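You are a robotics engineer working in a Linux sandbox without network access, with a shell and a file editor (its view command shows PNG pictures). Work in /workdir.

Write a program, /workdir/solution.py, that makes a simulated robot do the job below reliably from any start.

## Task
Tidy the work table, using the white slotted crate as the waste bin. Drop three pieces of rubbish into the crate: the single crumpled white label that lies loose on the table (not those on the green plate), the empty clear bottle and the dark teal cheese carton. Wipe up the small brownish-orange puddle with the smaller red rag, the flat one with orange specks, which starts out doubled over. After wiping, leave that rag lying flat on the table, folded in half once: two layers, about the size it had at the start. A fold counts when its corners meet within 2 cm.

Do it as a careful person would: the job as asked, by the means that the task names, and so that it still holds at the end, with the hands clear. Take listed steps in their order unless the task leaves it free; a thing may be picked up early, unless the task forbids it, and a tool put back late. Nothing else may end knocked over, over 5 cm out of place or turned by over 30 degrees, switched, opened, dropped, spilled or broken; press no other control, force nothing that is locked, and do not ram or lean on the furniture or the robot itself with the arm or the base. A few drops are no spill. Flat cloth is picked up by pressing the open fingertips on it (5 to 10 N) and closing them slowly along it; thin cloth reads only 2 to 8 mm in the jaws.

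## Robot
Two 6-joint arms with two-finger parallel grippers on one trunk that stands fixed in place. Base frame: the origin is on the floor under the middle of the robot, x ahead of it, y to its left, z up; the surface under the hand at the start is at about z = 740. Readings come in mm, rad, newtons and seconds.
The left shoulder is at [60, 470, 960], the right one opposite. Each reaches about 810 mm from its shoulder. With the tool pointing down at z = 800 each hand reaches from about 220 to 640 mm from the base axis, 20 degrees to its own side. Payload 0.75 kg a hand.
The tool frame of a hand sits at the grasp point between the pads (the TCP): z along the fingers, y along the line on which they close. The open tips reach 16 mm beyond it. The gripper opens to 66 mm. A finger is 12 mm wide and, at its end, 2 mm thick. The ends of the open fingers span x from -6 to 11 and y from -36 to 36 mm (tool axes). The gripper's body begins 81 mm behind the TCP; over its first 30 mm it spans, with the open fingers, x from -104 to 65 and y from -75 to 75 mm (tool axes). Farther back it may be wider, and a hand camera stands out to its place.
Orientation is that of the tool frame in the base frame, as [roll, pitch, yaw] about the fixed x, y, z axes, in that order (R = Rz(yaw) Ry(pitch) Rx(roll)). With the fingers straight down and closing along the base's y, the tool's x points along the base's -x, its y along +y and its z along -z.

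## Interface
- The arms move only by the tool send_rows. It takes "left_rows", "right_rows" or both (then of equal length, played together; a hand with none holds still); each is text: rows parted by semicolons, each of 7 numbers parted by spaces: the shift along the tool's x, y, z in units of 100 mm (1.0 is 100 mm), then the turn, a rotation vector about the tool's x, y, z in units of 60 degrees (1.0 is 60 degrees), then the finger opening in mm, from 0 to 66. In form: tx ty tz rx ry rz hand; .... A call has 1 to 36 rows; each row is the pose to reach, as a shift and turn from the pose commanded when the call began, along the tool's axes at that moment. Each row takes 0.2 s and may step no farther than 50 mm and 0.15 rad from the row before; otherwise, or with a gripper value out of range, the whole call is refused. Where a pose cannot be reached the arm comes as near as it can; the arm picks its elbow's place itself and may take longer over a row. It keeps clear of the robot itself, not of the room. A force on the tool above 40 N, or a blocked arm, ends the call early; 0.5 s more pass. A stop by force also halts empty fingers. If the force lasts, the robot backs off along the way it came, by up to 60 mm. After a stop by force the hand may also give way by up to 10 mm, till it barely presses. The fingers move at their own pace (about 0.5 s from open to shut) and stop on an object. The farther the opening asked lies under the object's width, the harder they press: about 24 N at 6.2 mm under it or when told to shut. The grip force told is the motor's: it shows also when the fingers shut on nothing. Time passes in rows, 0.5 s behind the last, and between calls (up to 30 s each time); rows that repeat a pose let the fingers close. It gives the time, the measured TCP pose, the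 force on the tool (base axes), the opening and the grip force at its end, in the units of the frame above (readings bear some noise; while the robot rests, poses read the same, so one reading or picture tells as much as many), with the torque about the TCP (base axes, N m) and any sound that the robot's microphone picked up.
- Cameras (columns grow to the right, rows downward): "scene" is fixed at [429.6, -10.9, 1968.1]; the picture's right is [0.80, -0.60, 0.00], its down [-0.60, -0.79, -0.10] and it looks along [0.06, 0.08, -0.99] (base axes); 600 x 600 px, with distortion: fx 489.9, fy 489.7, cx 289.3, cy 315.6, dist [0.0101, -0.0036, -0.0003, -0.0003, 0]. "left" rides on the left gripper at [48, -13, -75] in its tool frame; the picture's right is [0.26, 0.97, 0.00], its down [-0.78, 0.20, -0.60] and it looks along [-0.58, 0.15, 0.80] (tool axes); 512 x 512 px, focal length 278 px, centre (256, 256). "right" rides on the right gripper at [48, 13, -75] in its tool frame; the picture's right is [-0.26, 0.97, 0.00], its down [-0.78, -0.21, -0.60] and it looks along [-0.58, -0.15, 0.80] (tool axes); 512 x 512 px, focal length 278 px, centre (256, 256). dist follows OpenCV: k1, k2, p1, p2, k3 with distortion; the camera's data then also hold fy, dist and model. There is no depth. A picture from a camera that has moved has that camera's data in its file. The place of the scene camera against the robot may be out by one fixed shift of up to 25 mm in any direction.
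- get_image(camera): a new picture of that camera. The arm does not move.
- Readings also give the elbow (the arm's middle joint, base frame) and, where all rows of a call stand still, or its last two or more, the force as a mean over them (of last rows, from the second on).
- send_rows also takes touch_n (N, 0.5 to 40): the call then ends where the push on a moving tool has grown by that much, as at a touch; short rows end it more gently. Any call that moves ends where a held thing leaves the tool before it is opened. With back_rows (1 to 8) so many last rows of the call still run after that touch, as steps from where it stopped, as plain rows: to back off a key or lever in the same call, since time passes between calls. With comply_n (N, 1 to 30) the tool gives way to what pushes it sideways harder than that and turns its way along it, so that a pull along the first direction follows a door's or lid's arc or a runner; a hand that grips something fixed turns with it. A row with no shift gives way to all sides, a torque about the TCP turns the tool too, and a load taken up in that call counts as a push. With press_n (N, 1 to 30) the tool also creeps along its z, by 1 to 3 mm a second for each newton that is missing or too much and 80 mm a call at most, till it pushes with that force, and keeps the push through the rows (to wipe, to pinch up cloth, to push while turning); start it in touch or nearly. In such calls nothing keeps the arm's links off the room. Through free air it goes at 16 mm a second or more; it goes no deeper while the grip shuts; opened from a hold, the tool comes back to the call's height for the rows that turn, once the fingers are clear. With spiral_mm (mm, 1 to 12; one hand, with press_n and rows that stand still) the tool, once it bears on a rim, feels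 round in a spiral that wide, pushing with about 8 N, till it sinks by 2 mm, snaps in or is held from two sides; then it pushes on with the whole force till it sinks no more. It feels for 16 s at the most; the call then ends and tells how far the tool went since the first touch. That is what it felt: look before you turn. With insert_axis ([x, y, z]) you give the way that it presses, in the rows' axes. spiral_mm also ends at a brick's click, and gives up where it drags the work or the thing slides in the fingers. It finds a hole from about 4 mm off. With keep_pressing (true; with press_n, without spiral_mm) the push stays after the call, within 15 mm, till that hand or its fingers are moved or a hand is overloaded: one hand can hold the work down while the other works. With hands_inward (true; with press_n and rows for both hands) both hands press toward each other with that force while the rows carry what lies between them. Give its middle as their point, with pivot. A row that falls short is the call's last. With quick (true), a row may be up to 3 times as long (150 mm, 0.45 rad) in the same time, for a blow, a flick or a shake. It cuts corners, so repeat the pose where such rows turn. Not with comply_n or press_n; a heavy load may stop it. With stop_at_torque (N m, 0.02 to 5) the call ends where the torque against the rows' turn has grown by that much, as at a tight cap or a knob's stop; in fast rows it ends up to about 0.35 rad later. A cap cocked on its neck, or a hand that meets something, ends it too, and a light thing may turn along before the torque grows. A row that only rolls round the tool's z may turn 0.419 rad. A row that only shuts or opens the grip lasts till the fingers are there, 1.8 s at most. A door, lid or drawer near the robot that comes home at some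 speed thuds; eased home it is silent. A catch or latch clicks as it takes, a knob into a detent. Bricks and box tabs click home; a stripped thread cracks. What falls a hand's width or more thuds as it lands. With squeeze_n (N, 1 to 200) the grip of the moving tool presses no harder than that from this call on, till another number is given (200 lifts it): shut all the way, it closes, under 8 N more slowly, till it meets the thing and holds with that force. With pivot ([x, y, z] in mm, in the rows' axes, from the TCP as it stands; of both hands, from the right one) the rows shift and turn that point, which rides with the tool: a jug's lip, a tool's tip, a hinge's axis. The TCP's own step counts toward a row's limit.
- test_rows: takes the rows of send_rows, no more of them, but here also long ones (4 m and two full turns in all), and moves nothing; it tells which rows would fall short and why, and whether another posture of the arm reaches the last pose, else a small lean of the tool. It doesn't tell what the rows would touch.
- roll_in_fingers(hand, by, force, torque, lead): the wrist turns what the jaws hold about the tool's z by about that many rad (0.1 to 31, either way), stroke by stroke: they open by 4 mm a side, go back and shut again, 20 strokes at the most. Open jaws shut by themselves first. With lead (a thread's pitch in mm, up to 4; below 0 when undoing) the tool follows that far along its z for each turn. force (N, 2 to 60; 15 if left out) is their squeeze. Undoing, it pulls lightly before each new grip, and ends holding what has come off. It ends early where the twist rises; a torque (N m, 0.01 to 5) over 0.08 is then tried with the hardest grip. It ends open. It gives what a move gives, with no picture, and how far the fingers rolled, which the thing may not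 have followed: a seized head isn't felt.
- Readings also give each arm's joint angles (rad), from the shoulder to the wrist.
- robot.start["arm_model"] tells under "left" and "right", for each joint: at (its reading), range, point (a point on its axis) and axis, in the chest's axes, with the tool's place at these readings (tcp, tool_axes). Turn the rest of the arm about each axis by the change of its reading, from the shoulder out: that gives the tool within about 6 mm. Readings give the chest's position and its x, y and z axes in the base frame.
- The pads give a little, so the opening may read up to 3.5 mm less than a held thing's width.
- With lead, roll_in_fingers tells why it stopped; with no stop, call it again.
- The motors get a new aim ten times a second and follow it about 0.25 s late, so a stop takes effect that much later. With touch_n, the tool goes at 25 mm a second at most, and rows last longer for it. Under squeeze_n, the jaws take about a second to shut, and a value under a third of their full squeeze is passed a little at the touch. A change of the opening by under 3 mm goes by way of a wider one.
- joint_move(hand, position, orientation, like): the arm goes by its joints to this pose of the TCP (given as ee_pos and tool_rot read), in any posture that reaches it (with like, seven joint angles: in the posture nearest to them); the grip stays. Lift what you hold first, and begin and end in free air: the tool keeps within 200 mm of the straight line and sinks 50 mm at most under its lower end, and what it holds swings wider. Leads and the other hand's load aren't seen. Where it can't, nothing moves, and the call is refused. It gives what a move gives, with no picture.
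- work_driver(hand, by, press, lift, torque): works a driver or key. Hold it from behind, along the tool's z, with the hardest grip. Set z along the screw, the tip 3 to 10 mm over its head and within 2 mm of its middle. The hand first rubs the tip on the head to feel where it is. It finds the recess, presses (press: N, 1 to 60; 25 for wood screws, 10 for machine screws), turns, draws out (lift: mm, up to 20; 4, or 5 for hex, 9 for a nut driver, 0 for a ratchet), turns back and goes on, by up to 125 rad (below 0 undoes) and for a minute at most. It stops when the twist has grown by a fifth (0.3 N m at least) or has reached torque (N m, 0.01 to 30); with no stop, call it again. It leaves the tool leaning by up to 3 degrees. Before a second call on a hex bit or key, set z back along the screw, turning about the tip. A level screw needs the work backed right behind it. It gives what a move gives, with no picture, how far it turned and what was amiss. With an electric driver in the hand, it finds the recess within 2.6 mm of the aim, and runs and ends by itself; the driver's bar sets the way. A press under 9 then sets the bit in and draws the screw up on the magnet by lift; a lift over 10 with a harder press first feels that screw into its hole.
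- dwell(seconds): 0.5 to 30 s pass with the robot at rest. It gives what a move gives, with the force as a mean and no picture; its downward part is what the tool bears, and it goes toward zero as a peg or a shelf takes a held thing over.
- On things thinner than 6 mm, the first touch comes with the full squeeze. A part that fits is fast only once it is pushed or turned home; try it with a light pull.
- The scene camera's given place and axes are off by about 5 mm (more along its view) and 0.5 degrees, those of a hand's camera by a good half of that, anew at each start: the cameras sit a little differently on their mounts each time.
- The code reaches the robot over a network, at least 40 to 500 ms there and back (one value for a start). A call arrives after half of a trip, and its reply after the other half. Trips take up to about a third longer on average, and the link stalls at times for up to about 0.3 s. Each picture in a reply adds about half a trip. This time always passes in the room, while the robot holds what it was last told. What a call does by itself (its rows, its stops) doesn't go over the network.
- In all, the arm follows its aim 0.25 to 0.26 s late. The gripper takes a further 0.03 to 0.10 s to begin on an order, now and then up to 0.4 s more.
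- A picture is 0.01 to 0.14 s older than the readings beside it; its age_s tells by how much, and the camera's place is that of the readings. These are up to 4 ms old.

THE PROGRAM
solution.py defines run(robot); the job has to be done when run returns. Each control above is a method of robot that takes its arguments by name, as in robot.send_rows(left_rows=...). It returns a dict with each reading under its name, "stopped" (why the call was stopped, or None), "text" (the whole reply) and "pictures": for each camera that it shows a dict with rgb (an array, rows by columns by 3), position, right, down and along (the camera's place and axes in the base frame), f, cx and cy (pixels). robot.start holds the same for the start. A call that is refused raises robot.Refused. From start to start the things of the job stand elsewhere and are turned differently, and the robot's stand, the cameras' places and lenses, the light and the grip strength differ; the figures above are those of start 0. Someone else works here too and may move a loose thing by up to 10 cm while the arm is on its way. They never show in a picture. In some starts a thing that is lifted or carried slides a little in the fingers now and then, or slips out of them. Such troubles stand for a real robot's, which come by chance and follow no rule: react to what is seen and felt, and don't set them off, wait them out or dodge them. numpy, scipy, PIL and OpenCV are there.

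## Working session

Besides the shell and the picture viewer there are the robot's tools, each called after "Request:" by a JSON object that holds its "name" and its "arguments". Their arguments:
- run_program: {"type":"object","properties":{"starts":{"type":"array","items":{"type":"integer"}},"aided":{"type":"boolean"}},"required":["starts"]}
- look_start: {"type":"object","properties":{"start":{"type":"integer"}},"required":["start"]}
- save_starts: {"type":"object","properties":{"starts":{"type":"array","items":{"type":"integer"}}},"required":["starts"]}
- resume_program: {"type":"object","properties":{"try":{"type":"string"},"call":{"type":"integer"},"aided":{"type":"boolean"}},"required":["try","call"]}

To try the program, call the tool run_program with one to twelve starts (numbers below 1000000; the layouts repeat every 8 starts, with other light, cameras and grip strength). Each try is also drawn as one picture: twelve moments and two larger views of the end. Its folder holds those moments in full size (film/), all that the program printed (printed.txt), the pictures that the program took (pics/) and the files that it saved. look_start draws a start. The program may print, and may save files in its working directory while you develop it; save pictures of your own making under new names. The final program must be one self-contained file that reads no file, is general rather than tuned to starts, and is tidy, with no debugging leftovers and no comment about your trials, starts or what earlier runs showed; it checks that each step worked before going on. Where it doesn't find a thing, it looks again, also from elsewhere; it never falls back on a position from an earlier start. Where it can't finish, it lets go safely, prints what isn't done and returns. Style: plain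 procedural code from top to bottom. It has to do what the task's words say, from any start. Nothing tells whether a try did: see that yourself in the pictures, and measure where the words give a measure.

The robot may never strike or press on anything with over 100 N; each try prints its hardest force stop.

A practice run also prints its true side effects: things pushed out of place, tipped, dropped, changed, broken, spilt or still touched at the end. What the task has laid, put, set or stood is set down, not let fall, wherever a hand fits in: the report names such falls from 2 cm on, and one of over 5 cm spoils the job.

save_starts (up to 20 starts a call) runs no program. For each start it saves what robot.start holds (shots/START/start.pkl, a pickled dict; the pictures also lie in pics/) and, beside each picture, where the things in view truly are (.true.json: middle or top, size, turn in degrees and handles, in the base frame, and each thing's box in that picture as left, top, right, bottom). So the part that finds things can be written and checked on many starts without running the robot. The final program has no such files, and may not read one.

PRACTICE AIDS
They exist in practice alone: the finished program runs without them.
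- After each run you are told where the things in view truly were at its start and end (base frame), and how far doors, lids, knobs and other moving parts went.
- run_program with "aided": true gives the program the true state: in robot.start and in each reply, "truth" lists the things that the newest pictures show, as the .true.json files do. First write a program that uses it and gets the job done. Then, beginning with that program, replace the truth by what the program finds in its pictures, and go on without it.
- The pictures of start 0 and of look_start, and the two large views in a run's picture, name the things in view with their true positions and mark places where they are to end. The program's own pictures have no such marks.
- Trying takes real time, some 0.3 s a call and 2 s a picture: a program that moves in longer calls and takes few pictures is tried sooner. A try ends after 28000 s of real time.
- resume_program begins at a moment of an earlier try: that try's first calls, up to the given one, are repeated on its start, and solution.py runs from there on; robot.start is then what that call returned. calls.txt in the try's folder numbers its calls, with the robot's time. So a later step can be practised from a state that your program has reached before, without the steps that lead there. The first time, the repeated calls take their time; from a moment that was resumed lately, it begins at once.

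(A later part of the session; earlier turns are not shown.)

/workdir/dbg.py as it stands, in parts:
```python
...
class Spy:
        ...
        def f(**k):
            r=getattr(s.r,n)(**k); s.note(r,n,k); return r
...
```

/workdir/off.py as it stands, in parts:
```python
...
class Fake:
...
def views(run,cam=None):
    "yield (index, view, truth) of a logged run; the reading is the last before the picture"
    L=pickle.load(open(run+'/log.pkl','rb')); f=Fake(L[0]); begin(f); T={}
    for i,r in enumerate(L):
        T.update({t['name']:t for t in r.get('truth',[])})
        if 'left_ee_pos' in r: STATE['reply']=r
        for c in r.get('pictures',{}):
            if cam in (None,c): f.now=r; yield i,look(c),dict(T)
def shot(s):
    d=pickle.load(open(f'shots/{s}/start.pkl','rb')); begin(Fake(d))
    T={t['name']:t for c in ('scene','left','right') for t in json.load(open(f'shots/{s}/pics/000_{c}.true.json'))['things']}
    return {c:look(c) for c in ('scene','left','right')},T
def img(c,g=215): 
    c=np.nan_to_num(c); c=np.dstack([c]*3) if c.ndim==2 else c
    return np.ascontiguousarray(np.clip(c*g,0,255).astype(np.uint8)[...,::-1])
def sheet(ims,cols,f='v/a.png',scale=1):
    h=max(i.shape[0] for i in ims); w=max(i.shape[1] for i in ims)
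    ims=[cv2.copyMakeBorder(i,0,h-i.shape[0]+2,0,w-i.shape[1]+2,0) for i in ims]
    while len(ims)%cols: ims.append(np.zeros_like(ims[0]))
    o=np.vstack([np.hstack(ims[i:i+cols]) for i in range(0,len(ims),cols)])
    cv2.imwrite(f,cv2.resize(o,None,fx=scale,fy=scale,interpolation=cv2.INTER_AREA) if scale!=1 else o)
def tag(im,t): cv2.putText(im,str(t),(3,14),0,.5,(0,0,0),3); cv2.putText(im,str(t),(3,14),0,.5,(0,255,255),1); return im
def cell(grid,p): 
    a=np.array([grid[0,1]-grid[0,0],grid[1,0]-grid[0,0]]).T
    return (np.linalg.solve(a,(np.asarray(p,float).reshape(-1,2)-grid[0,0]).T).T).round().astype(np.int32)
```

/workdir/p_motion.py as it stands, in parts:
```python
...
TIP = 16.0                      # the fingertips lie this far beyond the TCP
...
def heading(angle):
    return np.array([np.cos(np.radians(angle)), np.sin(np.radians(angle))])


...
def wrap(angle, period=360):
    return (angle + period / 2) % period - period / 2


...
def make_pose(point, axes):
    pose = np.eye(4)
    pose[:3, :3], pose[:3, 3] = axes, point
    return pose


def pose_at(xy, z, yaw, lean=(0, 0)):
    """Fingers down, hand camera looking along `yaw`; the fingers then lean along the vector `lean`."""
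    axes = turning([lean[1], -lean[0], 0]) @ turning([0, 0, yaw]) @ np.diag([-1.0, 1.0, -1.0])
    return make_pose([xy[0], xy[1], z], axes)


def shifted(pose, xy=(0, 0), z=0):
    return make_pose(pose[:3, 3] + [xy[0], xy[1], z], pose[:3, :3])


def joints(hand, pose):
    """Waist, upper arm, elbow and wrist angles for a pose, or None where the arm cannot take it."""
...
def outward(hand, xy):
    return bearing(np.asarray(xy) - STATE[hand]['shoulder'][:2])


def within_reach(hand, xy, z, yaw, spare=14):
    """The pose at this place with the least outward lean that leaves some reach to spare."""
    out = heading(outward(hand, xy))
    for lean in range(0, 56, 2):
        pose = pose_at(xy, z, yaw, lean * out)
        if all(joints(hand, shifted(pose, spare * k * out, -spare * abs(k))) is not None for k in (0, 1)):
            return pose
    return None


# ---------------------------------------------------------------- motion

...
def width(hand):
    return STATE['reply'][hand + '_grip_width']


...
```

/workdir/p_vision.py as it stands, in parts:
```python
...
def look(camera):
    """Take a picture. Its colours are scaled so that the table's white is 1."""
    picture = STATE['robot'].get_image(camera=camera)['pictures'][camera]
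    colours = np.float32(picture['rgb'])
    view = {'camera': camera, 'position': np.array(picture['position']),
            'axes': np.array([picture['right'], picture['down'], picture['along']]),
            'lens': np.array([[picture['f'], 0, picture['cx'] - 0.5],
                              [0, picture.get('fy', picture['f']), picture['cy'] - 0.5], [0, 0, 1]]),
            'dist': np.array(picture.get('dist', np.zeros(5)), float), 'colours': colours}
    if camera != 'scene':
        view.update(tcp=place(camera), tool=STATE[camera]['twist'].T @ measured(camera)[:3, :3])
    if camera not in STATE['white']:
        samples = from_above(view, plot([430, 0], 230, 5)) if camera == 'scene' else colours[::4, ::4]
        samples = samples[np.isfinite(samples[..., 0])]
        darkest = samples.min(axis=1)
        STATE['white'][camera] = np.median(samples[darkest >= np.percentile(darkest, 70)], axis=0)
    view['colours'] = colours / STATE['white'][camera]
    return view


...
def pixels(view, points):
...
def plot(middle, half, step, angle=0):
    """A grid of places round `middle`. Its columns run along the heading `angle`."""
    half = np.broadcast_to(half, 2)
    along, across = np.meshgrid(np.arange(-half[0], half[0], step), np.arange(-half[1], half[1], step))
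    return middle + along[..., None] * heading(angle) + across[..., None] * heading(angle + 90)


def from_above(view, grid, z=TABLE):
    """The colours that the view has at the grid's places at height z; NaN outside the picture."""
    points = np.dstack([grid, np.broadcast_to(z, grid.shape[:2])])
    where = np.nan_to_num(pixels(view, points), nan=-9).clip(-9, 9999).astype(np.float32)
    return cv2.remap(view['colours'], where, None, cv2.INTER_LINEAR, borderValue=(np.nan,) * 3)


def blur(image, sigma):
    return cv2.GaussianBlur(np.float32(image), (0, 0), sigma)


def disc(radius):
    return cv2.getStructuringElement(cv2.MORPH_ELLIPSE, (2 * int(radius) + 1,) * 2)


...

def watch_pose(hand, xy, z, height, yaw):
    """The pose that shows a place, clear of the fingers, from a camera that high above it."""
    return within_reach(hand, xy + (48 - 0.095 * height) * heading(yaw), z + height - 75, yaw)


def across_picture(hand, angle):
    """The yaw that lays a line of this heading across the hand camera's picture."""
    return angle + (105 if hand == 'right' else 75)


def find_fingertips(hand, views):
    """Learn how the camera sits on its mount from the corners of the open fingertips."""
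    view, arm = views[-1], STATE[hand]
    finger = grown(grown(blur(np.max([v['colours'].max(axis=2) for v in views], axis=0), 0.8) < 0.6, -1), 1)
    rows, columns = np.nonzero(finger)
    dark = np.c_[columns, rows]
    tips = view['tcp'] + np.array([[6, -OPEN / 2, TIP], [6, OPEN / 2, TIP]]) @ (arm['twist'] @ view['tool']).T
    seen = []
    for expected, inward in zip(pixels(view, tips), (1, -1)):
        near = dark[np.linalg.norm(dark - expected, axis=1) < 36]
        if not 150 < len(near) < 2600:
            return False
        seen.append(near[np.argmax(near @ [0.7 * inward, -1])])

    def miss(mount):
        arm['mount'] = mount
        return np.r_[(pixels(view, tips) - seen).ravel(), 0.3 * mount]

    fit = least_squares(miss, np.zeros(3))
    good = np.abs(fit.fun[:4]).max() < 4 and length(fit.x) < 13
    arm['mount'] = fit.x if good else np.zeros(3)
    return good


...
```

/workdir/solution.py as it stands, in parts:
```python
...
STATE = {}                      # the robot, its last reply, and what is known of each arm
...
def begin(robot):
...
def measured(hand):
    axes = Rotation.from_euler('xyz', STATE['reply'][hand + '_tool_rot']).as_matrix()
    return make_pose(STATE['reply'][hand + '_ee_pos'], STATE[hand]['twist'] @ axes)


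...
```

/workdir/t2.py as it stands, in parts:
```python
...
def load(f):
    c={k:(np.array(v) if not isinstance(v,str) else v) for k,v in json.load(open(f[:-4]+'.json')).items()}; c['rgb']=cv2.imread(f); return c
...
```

```bash
cd /workdir; cat mont.py last.sh; ls runs runs/019* shots/0 shots/0/pics | head -90; python -c "
import json;d=json.load(open('shots/0/pics/000_scene.true.json'))
for t in d['things']:
    if 'drink' in t['name']: continue
    print({k:v for k,v in t.items()})
" | cut -c1-420
```

```text
import cv2,sys,numpy as np
out=sys.argv[1]; cols=int(sys.argv[2]); sz=int(sys.argv[3]); fs=sys.argv[4:]
ims=[]
for f in fs:
    im=cv2.imread(f); im=cv2.resize(im,(sz,int(sz*im.shape[0]/im.shape[1])),interpolation=cv2.INTER_AREA if sz<im.shape[1] else cv2.INTER_CUBIC)
    t='/'.join([f.split('/')[-3][:16],f.split('/')[-1][:-4]]) if f.count('/')>1 else f
    cv2.putText(im,t,(3,13),0,0.45,(0,0,0),3); cv2.putText(im,t,(3,13),0,0.45,(0,255,255),1); ims.append(im)
h=max(i.shape[0] for i in ims)
ims=[cv2.copyMakeBorder(i,0,h-i.shape[0],0,0,0) for i in ims]
while len(ims)%cols: ims.append(np.zeros_like(ims[0]))
cv2.imwrite(out,np.vstack([np.hstack(ims[i:i+cols]) for i in range(0,len(ims),cols)]))
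# usage: last.sh cols size [glob]  -> montage of the newest run's pictures
n=$(ls runs | tail -1 | cut -c1-3); python3 mont.py v/a.png $1 $2 $(ls runs/${n}_*/pics/${3:-*}.png | grep -v '/000_')
runs:
002_start0
003_start0
004_start0
004_start16
004_start8
005_start0
006_start0
007_start0
007_start3
007_start8
008_start0
008_start11
008_start3
008_start8
009_start0
010_start0
010_start3
010_start8
010_start9
011_start0
011_start11
011_start12
011_start13
011_start3
011_start4
011_start5
011_start8
012_start0
013_start0
014_start0
014_start3
014_start4
014_start8
015_start0
015_start8
016_start0
016_start1
016_start3
016_start8
017_start0
017_start1
017_start3
017_start5
018_start0
018_start3
018_start5
018_start8
019_start0
019_start1
019_start3
019_start5

runs/019_start0:
calls.txt
film
film.png
log.pkl
pics
printed.txt
solution.py

runs/019_start1:
calls.txt
film
film.png
log.pkl
pics
printed.txt
solution.py

runs/019_start3:
calls.txt
film
film.png
log.pkl
pics
printed.txt
solution.py

runs/019_start5:
calls.txt
film
film.png
log.pkl
pics
printed.txt
solution.py

shots/0:
{'name': 'crumpled label', 'centre': [360.0, 200.0, 742.0], 'corners': [[382.0, 216.0, 740.0], [342.0, 220.0, 740.0], [338.0, 184.0, 742.0], [378.0, 180.0, 742.0]], 'top_z': 744.0, 'own_corners': [[342.0, 220.0, 740.0], [338.0, 184.0, 742.0], [378.0, 180.0, 742.0], [382.0, 216.0, 740.0]], 'lies_open': 1.0, 'box': [213, 307, 234, 327]}
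{'name': 'slotted crate', 'centre': [785.0, 331.0, 812.0], 'size': [323.0, 461.0, 145.0], 'yaw': -6.0, 'tilt': 0, 'foot_top_z': [740.0, 885.0], 'handles': [[760.0, 108.0, 871.0], [810.0, 554.0, 871.0]], 'box': [227, 43, 443, 274]}
{'name': 'empty bottle', 'centre': [432.0, 248.0, 817.0], 'size': [50.0, 48.0, 154.0], 'yaw': -44.0, 'tilt': 0, 'foot_top_z': [740.0, 894.0], 'box': [226, 267, 246, 295]}
{'name': 'cheese carton', 'centre': [320.0, 100.0, 757.0], 'size': [122.0, 58.0, 35.0], 'yaw': -90.0, 'tilt': 0, 'foot_top_z': [740.0, 775.0], 'box': [208, 332, 257, 386]}
{'name': 'small rag', 'centre': [380.0, -20.0, 742.0], 'corners': [[490.0, -9.0, 742.0], [279.0, 32.0, 742.0], [278.0, -24.0, 740.0], [446.0, -92.0, 740.0]], 'top_z': 751.0, 'own_corners': [[278.0, -24.0, 740.0], [300.0, -20.0, 743.0], [465.0, -64.0, 744.0], [446.0, -92.0, 740.0]], 'lies_open': 0.69, 'box': [236, 353, 323, 411]}
{'name': 'white work table', 'top': [588.0, -83.0, 740.0], 'size': [1217.0, 855.0], 'yaw': -90.0}
{'name': 'bottle cap', 'centre': [432.0, 248.0, 888.0], 'size': [33.0, 33.0, 18.0], 'yaw': -44.0, 'tilt': 0, 'foot_top_z': [879.0, 897.0], 'box': [220, 266, 236, 282]}
{'name': 'paper label', 'centre': [542.0, -141.0, 751.0], 'corners': [[565.0, -126.0, 748.0], [528.0, -119.0, 762.0], [518.0, -157.0, 753.0], [557.0, -165.0, 745.0]], 'top_z': 762.0, 'own_corners': [[557.0, -165.0, 745.0], [565.0, -126.0, 748.0], [528.0, -119.0, 762.0], [518.0, -157.0, 753.0]], 'lies_open': 1.0, 'box': [356, 374, 371, 396]}
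{'name': 'paper label', 'centre': [526.0, -175.0, 750.0], 'corners': [[548.0, -157.0, 746.0], [510.0, -152.0, 756.0], [505.0, -192.0, 756.0], [543.0, -197.0, 745.0]], 'top_z': 756.0, 'own_corners': [[505.0, -192.0, 756.0], [510.0, -152.0, 756.0], [548.0, -157.0, 746.0], [543.0, -197.0, 745.0]], 'lies_open': 1.0, 'box': [359, 395, 374, 411]}
{'name': 'paper label', 'centre': [540.0, -151.0, 751.0], 'corners': [[566.0, -162.0, 746.0], [552.0, -126.0, 752.0], [516.0, -141.0, 761.0], [528.0, -177.0, 749.0]], 'top_z': 761.0, 'own_corners': [[516.0, -141.0, 761.0], [552.0, -126.0, 752.0], [566.0, -162.0, 746.0], [528.0, -177.0, 749.0]], 'lies_open': 1.0, 'box': [357, 378, 373, 400]}
{'name': 'glue cap', 'centre': [461.0, -271.0, 753.0], 'size': [26.0, 26.0, 30.0], 'yaw': -56.0, 'tilt': 90, 'foot_top_z': [735.0, 770.0], 'box': [364, 441, 378, 457]}
{'name': 'paper label', 'centre': [537.0, -206.0, 748.0], 'corners': [[559.0, -223.0, 746.0], [554.0, -184.0, 743.0], [516.0, -188.0, 753.0], [520.0, -228.0, 753.0]], 'top_z': 753.0, 'own_corners': [[516.0, -188.0, 753.0], [520.0, -228.0, 753.0], [559.0, -223.0, 746.0], [554.0, -184.0, 743.0]], 'lies_open': 1.0, 'box': [369, 401, 382, 419]}
{'name': 'paper label', 'centre': [581.0, -115.0, 750.0], 'corners': [[608.0, -107.0, 750.0], [573.0, -89.0, 759.0], [554.0, -123.0, 751.0], [589.0, -141.0, 743.0]], 'top_z': 759.0, 'own_corners': [[608.0, -107.0, 750.0], [573.0, -89.0, 759.0], [554.0, -123.0, 751.0], [589.0, -141.0, 743.0]], 'lies_open': 1.0, 'box': [363, 358, 372, 375]}
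{'name': 'bottle cap', 'centre': [690.0, -64.0, 888.0], 'size': [33.0, 33.0, 18.0], 'yaw': -94.0, 'tilt': 0, 'foot_top_z': [879.0, 897.0], 'box': [399, 311, 415, 326]}
{'name': 'paper label', 'centre': [585.0, -125.0, 749.0], 'corners': [[605.0, -106.0, 751.0], [566.0, -105.0, 754.0], [564.0, -144.0, 746.0], [604.0, -145.0, 744.0]], 'top_z': 754.0, 'own_corners': [[605.0, -106.0, 751.0], [604.0, -145.0, 744.0], [564.0, -144.0, 746.0], [566.0, -105.0, 754.0]], 'lies_open': 1.0, 'box': [364, 358, 383, 380]}
{'name': 'paper label', 'centre': [554.0, -193.0, 745.0], 'corners': [[580.0, -182.0, 743.0], [543.0, -167.0, 746.0], [529.0, -205.0, 750.0], [566.0, -219.0, 744.0]], 'top_z': 750.0, 'own_corners': [[566.0, -219.0, 744.0], [529.0, -205.0, 750.0], [543.0, -167.0, 746.0], [580.0, -182.0, 743.0]], 'lies_open': 1.0, 'box': [372, 395, 384, 408]}
```

View /workdir/start0/pics/000_scene.png

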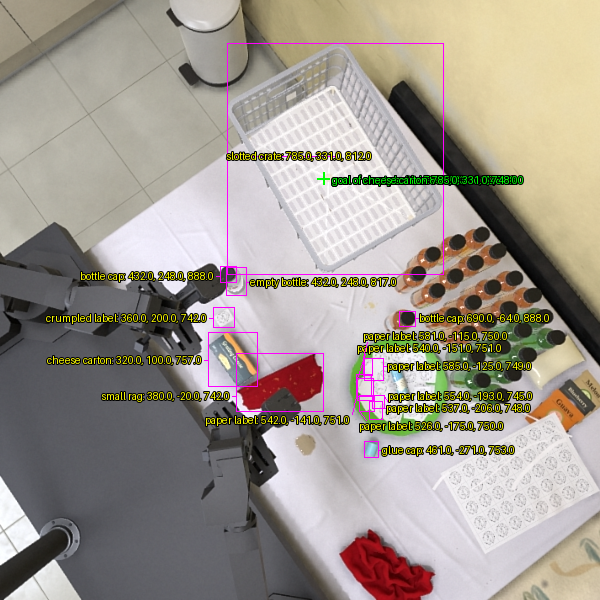

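```bash
cd /workdir; cat > t1.py <<'E'
from off import *
ims=[]
for s in range(16):
    V,T=shot(s); c=T['slotted crate']
    g=plot([700,330],[370,370],2.5)
    im=img(from_above(V['scene'],g,748),190)
    ims.append(tag(im,s))
sheet(ims,4)
E
python t1.py
```

```text
(no output)
```

View /workdir/v/a.png

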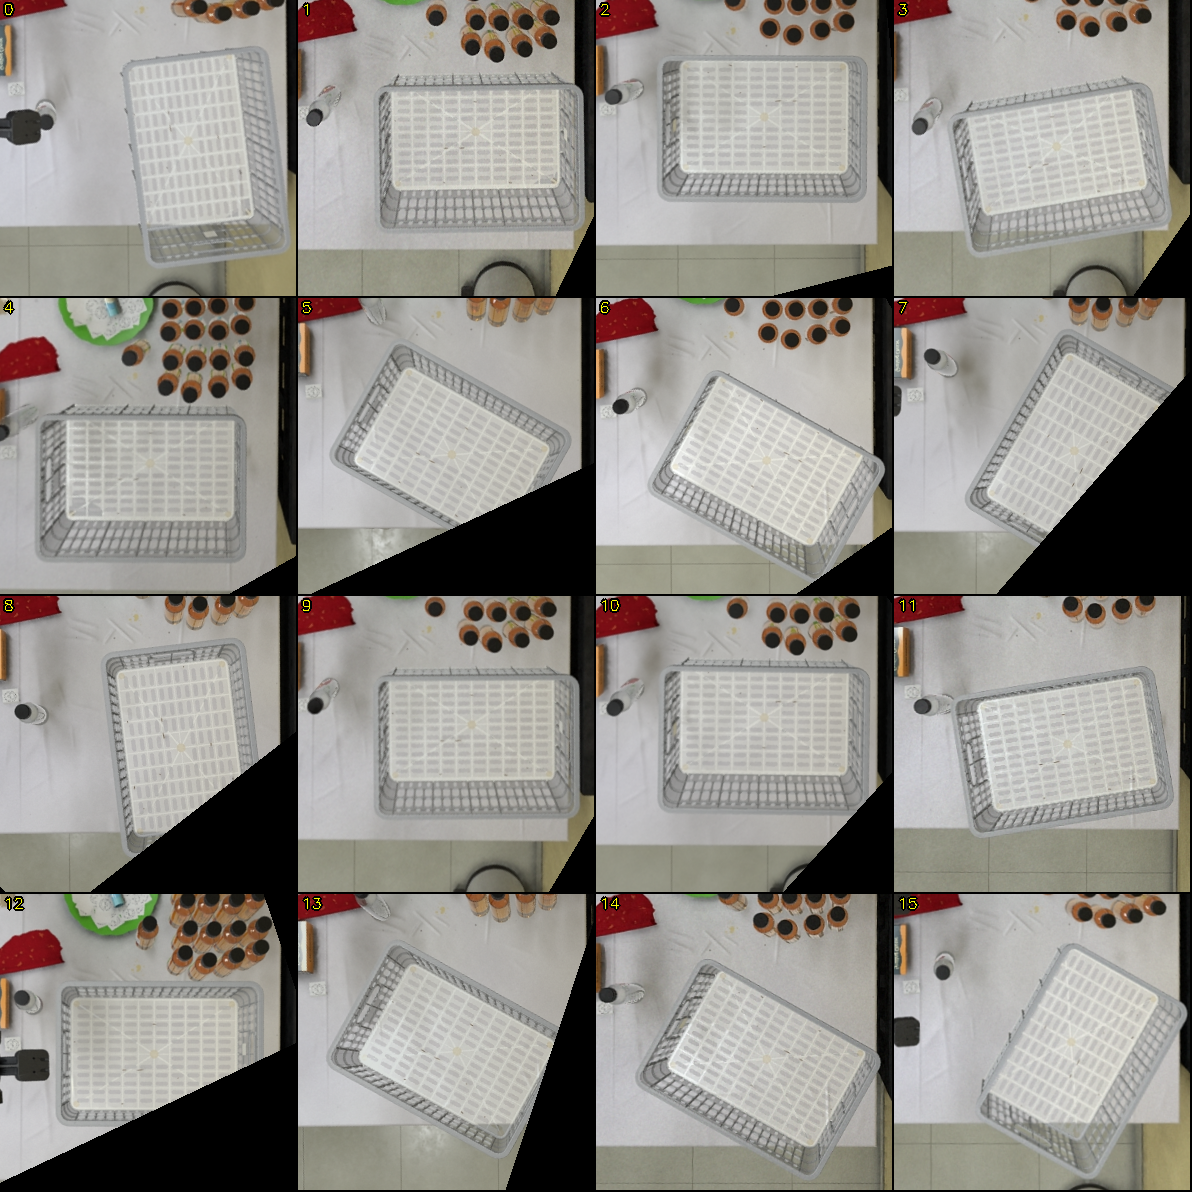

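```bash
cd /workdir; cat > t1.py <<'E'
from off import *
ims=[]
for s in (2,6,11,15):
    V,T=shot(s); c=T['slotted crate']; m=np.array(c['centre'][:2]); a=c['yaw']
    for z in (883,747):
        g=plot(m,[200,270],1.5,a); C=from_above(V['scene'],g,z)
        im=img((C-.4)/.75,255)
        for hw in ([161.5,230.5],[125,200]):
            P=[m+sx*hw[0]*heading(a)+sy*hw[1]*heading(a+90) for sx,sy in((1,1),(1,-1),(-1,-1),(-1,1))]
            if (hw[0]>150)==(z>800): cv2.polylines(im,[cell(g,P)],True,(0,0,255),1)
        ims.append(tag(im,(s,z)))
    w=(C[...,0]+C[...,1])/2-C[...,2]
    ims.append(img(.5+blur(w,1)*6,255))
sheet(ims,6,scale=.8)
E
python t1.py
```

```text
(no output)
```

View /workdir/v/a.png

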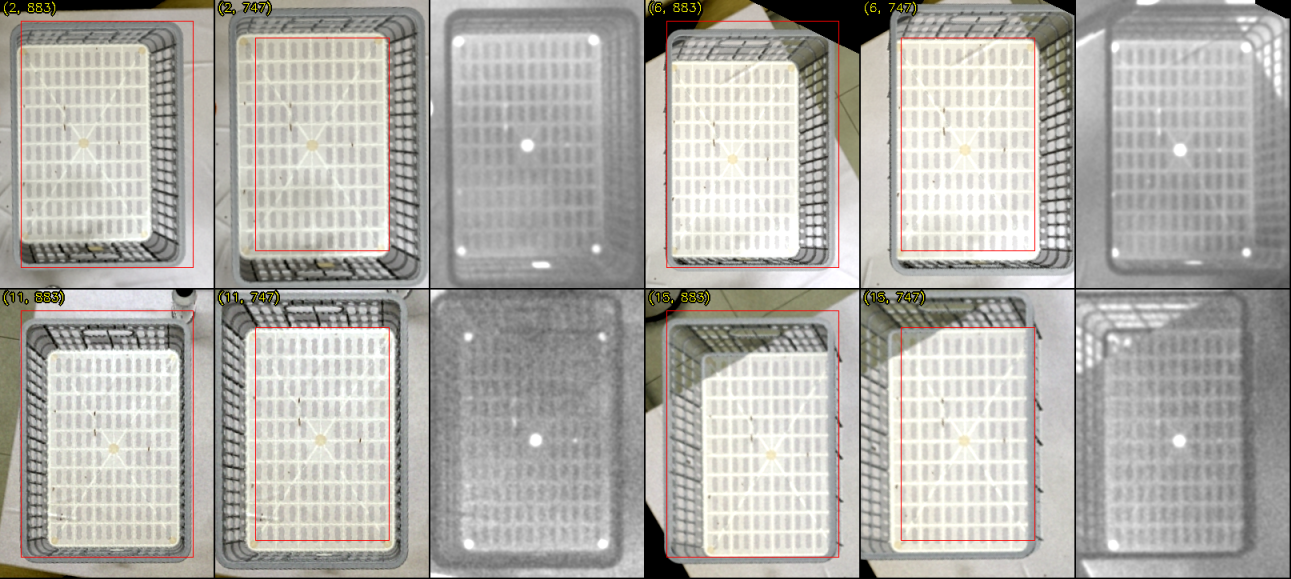

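```bash
cd /workdir; for r in runs/00[4-9]* runs/01[0-5]*; do echo -n "$r:$(ls $r/pics/*left.png | wc -l) "; done; echo; ls runs/004_start8/pics/*.png | xargs -n1 basename | tr '\n' ' '; python mont.py v/a.png 4 320 $(ls runs/004_start8/pics/*left.png | head -8) shots/{1,4,5,6}/pics/000_left.png
```

```text
runs/004_start0:10 runs/004_start16:10 runs/004_start8:10 runs/005_start0:1 runs/006_start0:8 runs/007_start0:1 runs/007_start3:1 runs/007_start8:1 runs/008_start0:7 runs/008_start11:5 runs/008_start3:5 runs/008_start8:7 runs/009_start0:7 runs/010_start0:5 runs/010_start3:5 runs/010_start8:5 runs/010_start9:5 runs/011_start0:4 runs/011_start11:6 runs/011_start12:3 runs/011_start13:3 runs/011_start3:3 runs/011_start4:3 runs/011_start5:3 runs/011_start8:4 runs/012_start0:0 runs/013_start0:0 runs/014_start0:5 runs/014_start3:7 runs/014_start4:11 runs/014_start8:9 runs/015_start0:3 runs/015_start8:3 
000_left.png 000_right.png 000_scene.png 003_scene.png 005_right.png 008_right.png 010_right.png 012_right.png 015_right.png 017_right.png 020_right.png 022_right.png 025_right.png 028_right.png 030_right.png 033_right.png 037_left.png 039_left.png 041_left.png 044_left.png 046_left.png 049_left.png 051_left.png 054_left.png 056_left.png ls: cannot access 'runs/012_start0/pics/*left.png': No such file or directory
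ls: cannot access 'runs/013_start0/pics/*left.png': No such file or directory
```

View /workdir/v/a.png

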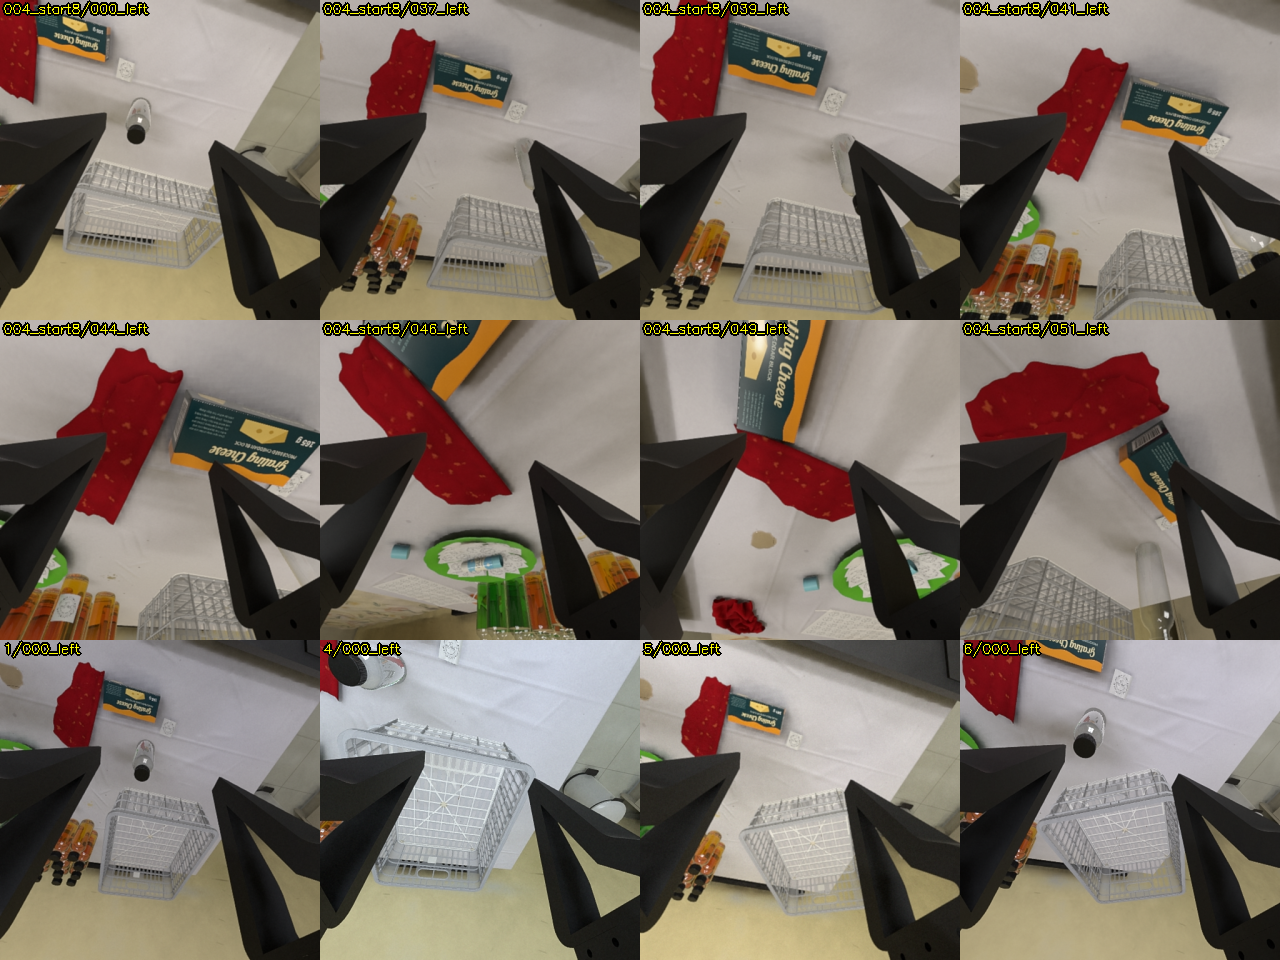

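```bash
cd /workdir; ls -la *.py | head -30; ls runs/014_start4 runs/015_start8; grep -c "" runs/014_start4/calls.txt; sed -n 1,200p runs/015_start8/solution.py | tail -45
```

```text
-rw-r--r-- 1 agent agent  3527 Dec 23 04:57 ba.py
-rw-r--r-- 1 agent agent  1936 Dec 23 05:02 ba2.py
-rw-r--r-- 1 agent agent  2324 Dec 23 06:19 cal.py
-rw-r--r-- 1 agent agent  2593 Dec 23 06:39 dbg.py
-rw-r--r-- 1 agent agent   804 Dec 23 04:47 info.py
-rw-r--r-- 1 agent agent   928 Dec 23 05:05 kin.py
-rw-r--r-- 1 agent agent   700 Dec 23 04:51 mont.py
-rw-r--r-- 1 agent agent  2008 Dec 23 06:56 off.py
-rw-r--r-- 1 agent agent  9115 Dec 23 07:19 p_motion.py
-rw-r--r-- 1 agent agent 11016 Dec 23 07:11 p_vision.py
-rw-r--r-- 1 agent agent  1330 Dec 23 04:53 pnp.py
-rw-r--r-- 1 agent agent 25654 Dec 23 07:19 solution.py
-rw-r--r-- 1 agent agent   610 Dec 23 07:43 t1.py
-rw-r--r-- 1 agent agent   810 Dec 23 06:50 t2.py
-rw-r--r-- 1 agent agent   915 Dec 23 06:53 t3.py
-rw-r--r-- 1 agent agent   575 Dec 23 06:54 t4.py
-rw-r--r-- 1 agent agent   153 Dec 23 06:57 t5.py
-rw-r--r-- 1 agent agent   347 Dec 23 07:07 t6.py
-rw-r--r-- 1 agent agent   756 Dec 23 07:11 t7.py
-rw-r--r-- 1 agent agent   647 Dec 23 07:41 t8.py
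-rw-r--r-- 1 agent agent   743 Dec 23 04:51 vis.py
-rw-r--r-- 1 agent agent  2930 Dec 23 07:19 x.py
-rw-r--r-- 1 agent agent  5093 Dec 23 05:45 xlib.py
runs/014_start4:
calls.txt
film
film.png
log.pkl
pics
printed.txt
solution.py

runs/015_start8:
calls.txt
film
film.png
log.pkl
pics
printed.txt
solution.py
115
    turn = Rotation.from_matrix(goal[:3, :3] @ start[:3, :3].T).as_rotvec(degrees=True)
    count = int(np.ceil(max(rows, length(shift) / step, length(turn) / 7)))
    poses = [make_pose(start[:3, 3] + share * shift, turning(share * turn) @ start[:3, :3])
             for share in np.arange(1, count + 1) / count]
    return play(hand, poses, grip, **options)


def nudge(hand, xy=(0, 0), z=0, **options):
    return slide(hand, shifted(aim(hand), xy, z), **options)


def swing(hand, goal, grip=None, step=40):
    """Move through free air by the joints, no lower than the straight line."""
    first, last = joints(hand, aim(hand)), joints(hand, goal)
    if first is None or last is None:
        return slide(hand, goal, grip, step)
    for count in range(1, 200):
        poses = [aim(hand)]
        for share in np.arange(1, count + 1) / count:
            pose = pose_of_joints(hand, first + share * (last - first))
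            poses.append(shifted(pose, z=max(0, aim(hand)[2, 3] * (1 - share) + goal[2, 3] * share - pose[2, 3])))
        if all(length((b - a)[:3, 3]) < step and length((b - a)[:3, :3]) < 0.19 for a, b in zip(poses, poses[1:])):
            break
    return play(hand, poses[1:], grip)


def settle(hand, point, across=1.5, upright=4):
    """The soft joints trail their aim: move the aim until the readings show the point."""
    for _ in range(5):
        miss = point - place(hand)
        if abs(miss[2]) < upright:
            miss[2] = 0
            if length(miss) < across:
                return True
        if not nudge(hand, miss[:2], miss[2]):
            break
    return length(point - place(hand)) < 3 * upright


def press(hand, force):
    """Creep straight down until the fingertips bear with this force."""
    for turn in range(5):
        height = place(hand)[2]
        nudge(hand, rows=8, press_n=force)
        if turn and abs(place(hand)[2] - height) < 0.7:
```

```bash
cd /workdir; sed -n '/^def test/,$p' runs/015_start8/solution.py; cat runs/015_start*/printed.txt; cat > t1.py <<'E'
from off import *
for run in ('015_start0','015_start8'):
    L=pickle.load(open(f'runs/{run}/log.pkl','rb')); begin(Fake(L[0])); T={}
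    for i,r in enumerate(L):
        T.update({t['name']:t for t in r.get('truth',[])})
        if 'left_ee_pos' in r:
            STATE['reply']=r; P=measured('left')
            if P[0,3]>650 and P[2,3]<775:
                c=T['slotted crate']; u=heading(c['yaw']); m=np.array(c['centre'][:2])
                d=(P[:2,3]-m)@u
                pts=[np.r_[P[:2,3]+(e-d)*u,z] for e,z in((-161.5,885),(-147,885),(-143,820))]
                print(run,i,P[:3,3],P[:3,2].round(2),'crate',c['centre'],c['yaw'],[((p-P[:3,3])@P[:3,:3]).round() for p in pts],r['left_elbow'])
E
python t1.py | awk 'NR%4==1'; ls runs/015_start8/film runs/015_start8/pics
```

```text
def test(k):
    h='left'; swing('right',pose_at([300,-300],1000,0)); swing(h,pose_at([260,330],1000,-30)); pic('scene'); pic(h)
    l=xy('crumpled label'); a=-6; u=heading(a); yaw=a+180; P=tips_on(l,TABLE,yaw,24*u)
    swing(h,shifted(P,-40*u,240),50); slide(h,shifted(P,-30*u,100)); pinch(P,50); say('held'); nudge(h,-20*u,70); nudge(h,-20*u,150)
    L={0:36,8:42}[k]; sh=STATE[h]['shoulder'][:2]; swing(h,pose_at(sh+480*u,1020,a,10*u))
    r=max(r for r in range(650,760) if joints(h,pose_at(sh+r*u,770,a,L*u)) is not None); print('r',r)
    swing(h,pose_at(sh+r*u,930,a,L*u)); pic('scene'); pic(h); c0=xy('slotted crate')
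    for z in [860,820]+list(range(800,735,-8)):
        slide(h,pose_at(sh+r*u,z,a,L*u),step=10); low=np.array(TR['crumpled label']['own_corners'])[:,2].min(); d=xy('slotted crate')-c0
        print(z,'r %.0f z %.0f'%(length(place(h)[:2]-sh),place(h)[2]),'low',low,'crate',d,TR['slotted crate']['tilt'],'F',np.array(STATE['reply']['left_contact_force']).astype(int))
        if low<749 or length(d)>8: break
    pic('scene'); nudge(h,grip=30,rows=8); say('open'); nudge(h,grip=50,rows=3); nudge(h,z=180,step=15); say('end'); print(xy('slotted crate')-c0)
  ! 12 ['stopped in row 1 (left hand)'] stopped in row 1 (left hand): the force on the tool passed its limit a
held 358 193 772 sides 36 18 38 4 top 784 open 0.24 g 1.5 66.0
r 708
860 r 705 z 836 low 809.0 crate [0. 0.] 0 F [15  0 -1]
820 r 709 z 819 low 791.0 crate [0. 0.] 0 F [4 0 3]
800 r 709 z 797 low 770.0 crate [0. 0.] 0 F [-10   1   5]
792 r 710 z 792 low 765.0 crate [0. 0.] 0 F [5 0 5]
784 r 709 z 784 low 757.0 crate [0. 0.] 0 F [5 0 5]
776 r 709 z 776 low 749.0 crate [0. 0.] 0 F [5 0 4]
768 r 708 z 768 low 745.0 crate [0. 0.] 0 F [-26   3   9]
open 781 396 752 sides 34 22 31 12 top 763 open 0.4 g 30.6 66.0
  ! 30 ['left hand out of reach, approached as far as the arm can'] None
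end 781 396 752 sides 34 22 31 12 top 763 open 0.4 g 50.4 66.0
[0. 0.]
held 357 196 777 sides 37 17 39 7 top 791 open 0.28 g 1.4 66.1
r 720
860 r 721 z 868 low 843.0 crate [0. 0.] 0 F [5 0 5]
820 r 720 z 825 low 800.0 crate [0. 0.] 0 F [-13   1   4]
800 r 721 z 808 low 783.0 crate [0. 0.] 0 F [ 4 -1  4]
792 r 720 z 798 low 774.0 crate [0. 0.] 0 F [3 0 4]
784 r 720 z 791 low 766.0 crate [0. 0.] 0 F [-5  0  5]
776 r 719 z 781 low 756.0 crate [0. 0.] 0 F [-20   1   5]
768 r 720 z 777 low 752.0 crate [0. 0.] 0 F [5 0 4]
760 r 719 z 768 low 745.0 crate [0. 0.] 0 F [-26   2   8]
open 782 384 758 sides 36 24 36 11 top 774 open 0.45 g 29.9 66.1
end 786 390 753 sides 37 25 36 11 top 768 open 0.54 g 49.7 66.1
[ 0. -1.]
015_start0 26 [764.1 392.2 768.3] [ 0.6 -0.1 -0.8] crate [785.0, 331.0, 812.0] -6.0 [array([  41.,   -1., -173.]), array([  30.,   -1., -165.]), array([  64.,   -1., -109.])] [359.9, 438.0, 1008.1]
015_start8 29 [774.8 394.3 765.8] [ 0.7 -0.1 -0.8] crate [785.0, 331.0, 812.0] -6.0 [array([  29.,   -0., -185.]), array([  18.,   -0., -176.]), array([  58.,   -0., -124.])] [360.0, 438.1, 1010.0]
runs/015_start8/film:
00_0s.png
01_4s.png
02_10s.png
03_16s.png
04_23s.png
05_29s.png
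06_34s.png
07_37s.png
08_42s.png
09_47s.png
10_54s.png
11_54s.png

runs/015_start8/pics:
000_left.json
000_left.png
000_right.json
000_right.png
000_scene.json
000_scene.png
003_scene.json
003_scene.png
004_left.json
004_left.png
023_scene.json
023_scene.png
024_left.json
024_left.png
034_scene.json
034_scene.png
```

```bash
cd /workdir; python - <<'E'
import cv2,numpy as np
a=cv2.imread('runs/015_start8/film/09_47s.png'); print(a.shape)
b=cv2.imread('runs/015_start0/pics/'+sorted(__import__('os').listdir('runs/015_start0/pics'))[-1]); c=cv2.imread('runs/015_start8/pics/034_scene.png')
o=[cv2.resize(x,(500,int(500*x.shape[0]/x.shape[1]))) for x in (a,)]
o=[cv2.copyMakeBorder(o[0],0,max(0,500-o[0].shape[0]),0,0,0)[:500],cv2.resize(b[60:340,120:400],(500,500),interpolation=cv2.INTER_CUBIC),cv2.resize(c,(500,500))]
cv2.imwrite('v/a.png',np.hstack(o))
E
```

```text
(400, 640, 3)
```

View /workdir/v/a.png

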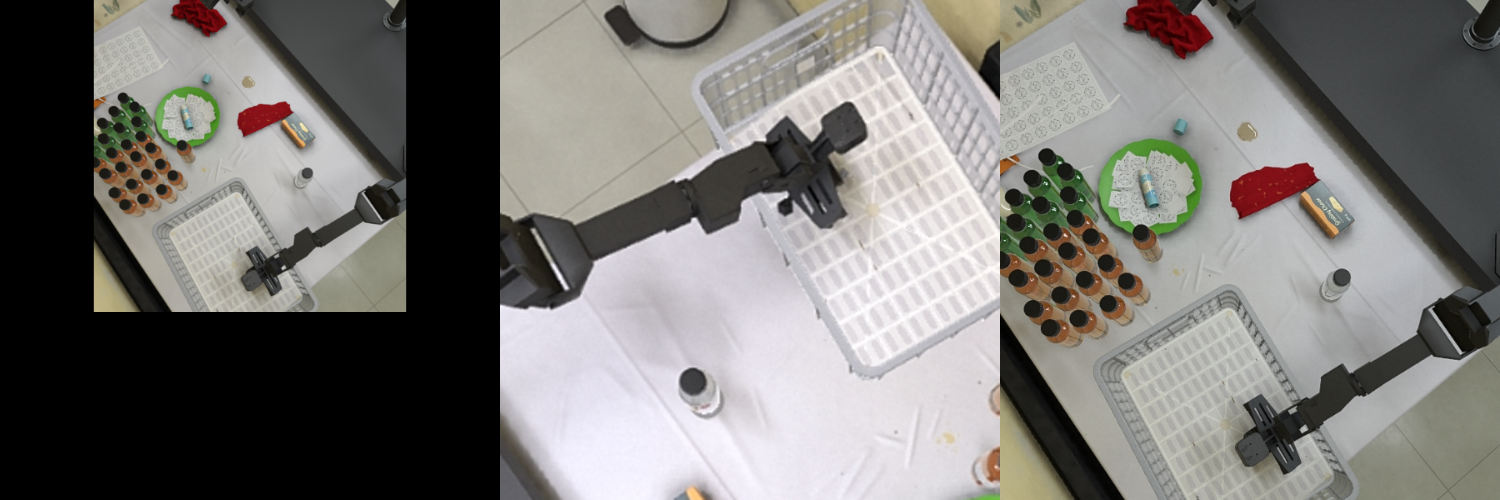

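```bash
cd /workdir
cat > t1.py <<'E'
from off import *
ims=[]
V=[(i,v,width('right')) for i,v,T in views('runs/019_start5','right')]
print(find_fingertips('right',[V[1][1],V[2][1]]),STATE['right']['mount'],[(i,w) for i,v,w in V])
for i,v,w in [V[2],V[4],V[8],V[-3]]:
    im=img(v['colours'])
    for side in(1,-1):
        C=np.array([[x,side*(w/2+y),z] for z,xs,ys in((16,(-6,11),(0,3)),(-50,(-22,16),(0,24))) for x in xs for y in ys])
        P=pixels(v,v['tcp']+C@v['tool'].T)
        cv2.polylines(im,[cv2.convexHull(np.int32(P))],True,(0,255,0),1)
    ims.append(tag(im,(i,w)))
sheet(ims,4,scale=.7)
E
python t1.py
```

```text
True [-6.1  2.8  2. ] [(0, 66.0), (5, 66.0), (7, 66.0), (9, 66.0), (13, 12.1), (18, 12.1), (23, 66.0), (27, 21.3), (33, 21.1), (38, 1.5), (43, 1.5), (48, 66.0)]
```

View /workdir/v/a.png

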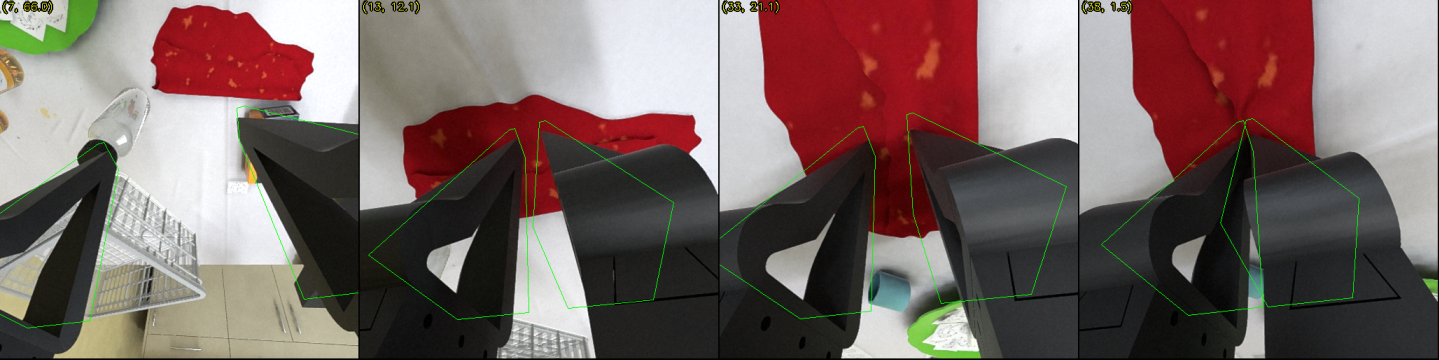

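```bash
cd /workdir; python - <<'E'
s=open('p_vision.py').read()
s=s.replace("""    view['colours'] = colours / STATE['white'][camera]
    return view
""","""    view['whole'] = colours / STATE['white'][camera]
    view['colours'] = view['whole'].copy()
    if camera != 'scene':
        hide_fingers(view, width(camera))
    return view


def hide_fingers(view, opening):
    tool = STATE[view['camera']]['twist'] @ view['tool']
    for side in (1, -1):
        corners = [[x, side * (opening / 2 + y), z] for z, xs, ys in ((TIP, (-7, 10), (0, 4)),
                                                                     (-48, (-120, 24), (0, 44)))
                   for x in xs for y in ys]
        hull = cv2.convexHull(np.int32(pixels(view, view['tcp'] + corners @ tool.T)))
        cv2.fillConvexPoly(view['colours'], hull, (np.nan,) * 3)
""")
s=s.replace("np.max([v['colours'].max(axis=2) for v in views], axis=0)","np.max([v['whole'].max(axis=2) for v in views], axis=0)")
a=s.index("def watch_pose"); b=s.index("def across_picture")
s=s[:a]+'''def watch_pose(hand, xy, z, height, yaw):
    """The pose that shows a place, clear of the fingers, from a camera that high above it."""
    out = heading(outward(hand, xy))
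    for lean in range(0, 56, 2):
        axes = pose_at(xy, z, yaw, lean * out)[:3, :3]
        sight = axes @ [-0.095, 0, 1]
        pose = make_pose(np.r_[xy, z] + sight * height / sight[2] - axes @ [48, 0, -75], axes)
        if can_reach(hand, pose, 10):
            return pose
    return None


'''+s[b:]
open('p_vision.py','w').write(s)
s=open('p_motion.py').read()
a=s.index("def within_reach"); b=s.index("# ---------------------------------------------------------------- motion")
s=s[:a]+'''def can_reach(hand, pose, spare):
    """Whether the arm can take the pose, and one a little farther out and lower too."""
    farther = shifted(pose, spare * heading(outward(hand, pose[:2, 3])), -spare)
    return joints(hand, pose) is not None and joints(hand, farther) is not None


def within_reach(hand, xy, z, yaw, spare=14):
    """The pose at this place with the least outward lean that leaves some reach to spare."""
    for lean in range(0, 56, 2):
        pose = pose_at(xy, z, yaw, lean * heading(outward(hand, xy)))
        if can_reach(hand, pose, spare):
            return pose
    return None


'''+s[b:]
open('p_motion.py','w').write(s)
E
cat > p_things.py <<'E'


# ---------------------------------------------------------------- crate and rubbish

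def box_mean(image, sides, step):
    """The sum of the image over a box with these sides round each cell, and the number of cells seen."""
    size = tuple(2 * int(round(side / step / 2)) + 1 for side in sides)
    return np.array([cv2.boxFilter(np.float32(part), -1, size, normalize=False, borderType=cv2.BORDER_CONSTANT)
                     for part in (np.nan_to_num(image), np.isfinite(image))])


def band(image, sides, inner, outer, step):
    """The mean of the image over a band between two distances from a rectangle round each cell."""
    total, seen = (box_mean(image, np.add(sides, 2 * outer), step) - box_mean(image, np.add(sides, 2 * inner), step))
    return np.where(seen * step ** 2 > 0.8 * sum(sides) * (outer - inner), total / (seen + 1e-6), np.nan)


def find_crate(view, middle, half):
    """The crate, by its bright floor inside darker walls and its grey rim."""
    best, angles = {'score': -1, 'middle': np.array(middle, float)}, np.arange(0, 180, 4.0)
    for step in (5.0, 2.0):
        centre = best['middle']
        for angle in angles:
            grid = plot(centre, np.add(CRATE, 60) / 2 + half, step, angle)
            floor, rim = (from_above(view, grid, z).mean(axis=-1).clip(0.5, 1.1) for z in (CRATE_FLOOR, CRATE_TOP))
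            score = (band(floor, CRATE_INSIDE, -20, 0, step) - band(floor, CRATE_INSIDE, 0, 16, step)
                     + band(rim, CRATE, 0, 10, step) - band(rim, CRATE, -10, 0, step))
            score = np.nan_to_num(score) * (np.linalg.norm(grid - centre, axis=-1) < half)
            if score.max() > best['score']:
                best = {'score': score.max(), 'middle': grid.reshape(-1, 2)[score.argmax()], 'angle': angle}
        angles, half, score, best['score'] = best['angle'] + np.arange(-4, 4.1, 1), 25, best['score'], -1
    return dict(best, score=score)
E
sed -i 's/^DOWN = /CRATE, CRATE_INSIDE = (461.0, 323.0), (415.0, 280.0)        # sides of its rim and of its floor\nCRATE_FLOOR, CRATE_TOP = TABLE + 6, TABLE + 145\nDOWN = /' p_motion.py
cat > t1.py <<'E'
from off import *
import time
for s in range(16):
    V,T=shot(s); c=T['slotted crate']; out=[]
    for cam in ('scene','left'):
        t=time.time(); f=find_crate(V[cam],[650,150],420)
        out+=[cam,round(f['score'],3),f['middle']-c['centre'][:2],round(wrap(f['angle']-c['yaw']-90,180),1),round(time.time()-t,1)]
    print(s,*out)
E
python t1.py
```

```text
0 scene 0.188 [ 118.6 -195.8] 5.0 1.2 left 0.186 [160.6 -78.6] 9.0 1.2
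1 scene 0.168 [115.7  92.8] -89.0 1.1 left 0.195 [69.8 65.3] -88.0 1.2
2 scene 0.286 [ -1. -17.] -1.0 1.3 left 0.122 [ 69.  -52.4] 79.0 1.3
3 scene 0.164 [-9.  31.2] -1.0 1.3 left 0.173 [-349.5   50.2] 12.0 1.2
4 scene 0.193 [-11.  -2.] 0.0 1.3 left 0.165 [70.8  1.1] 4.0 1.2
5 scene 0.324 [ 5.3 -8.8] 1.0 1.3 left 0.146 [130.   55.2] -1.0 1.1
6 scene 0.221 [-7. -5.] 0.0 1.1 left 0.122 [-42.6  95.8] 88.0 1.2
7 scene 0.319 [20.5  5. ] 0.0 1.2 left 0.106 [-20.8 162.4] 0.0 1.2
8 scene 0.308 [-2.7  6.2] -1.0 1.2 left 0.187 [159.1  -7.6] 8.0 1.1
9 scene 0.152 [-17. -17.] 1.0 1.1 left 0.159 [ 74.7 -75.6] -86.0 1.0
10 scene 0.183 [-1.1 -8. ] 0.0 1.2 left 0.156 [66. 31.] -2.0 1.0
11 scene 0.32 [12.3  3. ] 0.0 1.0 left 0.152 [  76.4 -310. ] 0.0 1.1
12 scene 0.254 [ -1. -14.] 0.0 1.4 left 0.173 [65.8  0.7] 4.0 1.3
13 scene 0.293 [17.9 -6.6] 0.0 1.2 left 0.17 [18.3 79.6] 88.0 1.0
14 scene 0.259 [-4.9 -0.4] 0.0 1.1 left 0.108 [45.2 64.7] 61.0 1.0
15 scene 0.189 [ -35.2 -605.4] 55.0 1.1 left 0.122 [-50.5 -64.7] 89.0 1.1
```

```bash
cd /workdir; cat > t1.py <<'E'
from off import *
ims=[]
for s,cam in ((0,'scene'),(1,'scene'),(15,'scene'),(11,'scene'),(4,'left'),(6,'left'),(1,'left'),(12,'left')):
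    V,T=shot(s); c=T['slotted crate']; m=np.array(c['centre'][:2]); a=c['yaw']
    g=plot(m,[270,270],2.5); C=from_above(V[cam],g,883); ims.append(tag(img(C,200),(s,cam)))
    w=blur((C[...,2]-C[...,:2].mean(-1))/(C.mean(-1)+.1),1)
    ims.append(img(.5+w*7,255))
    w=np.nan_to_num(w).clip(-.05,.1); r=w-cv2.morphologyEx(w,cv2.MORPH_OPEN,disc(6))
    ims.append(img(r*25,255))
sheet(ims,6)
E
python t1.py
```

```text
(no output)
```

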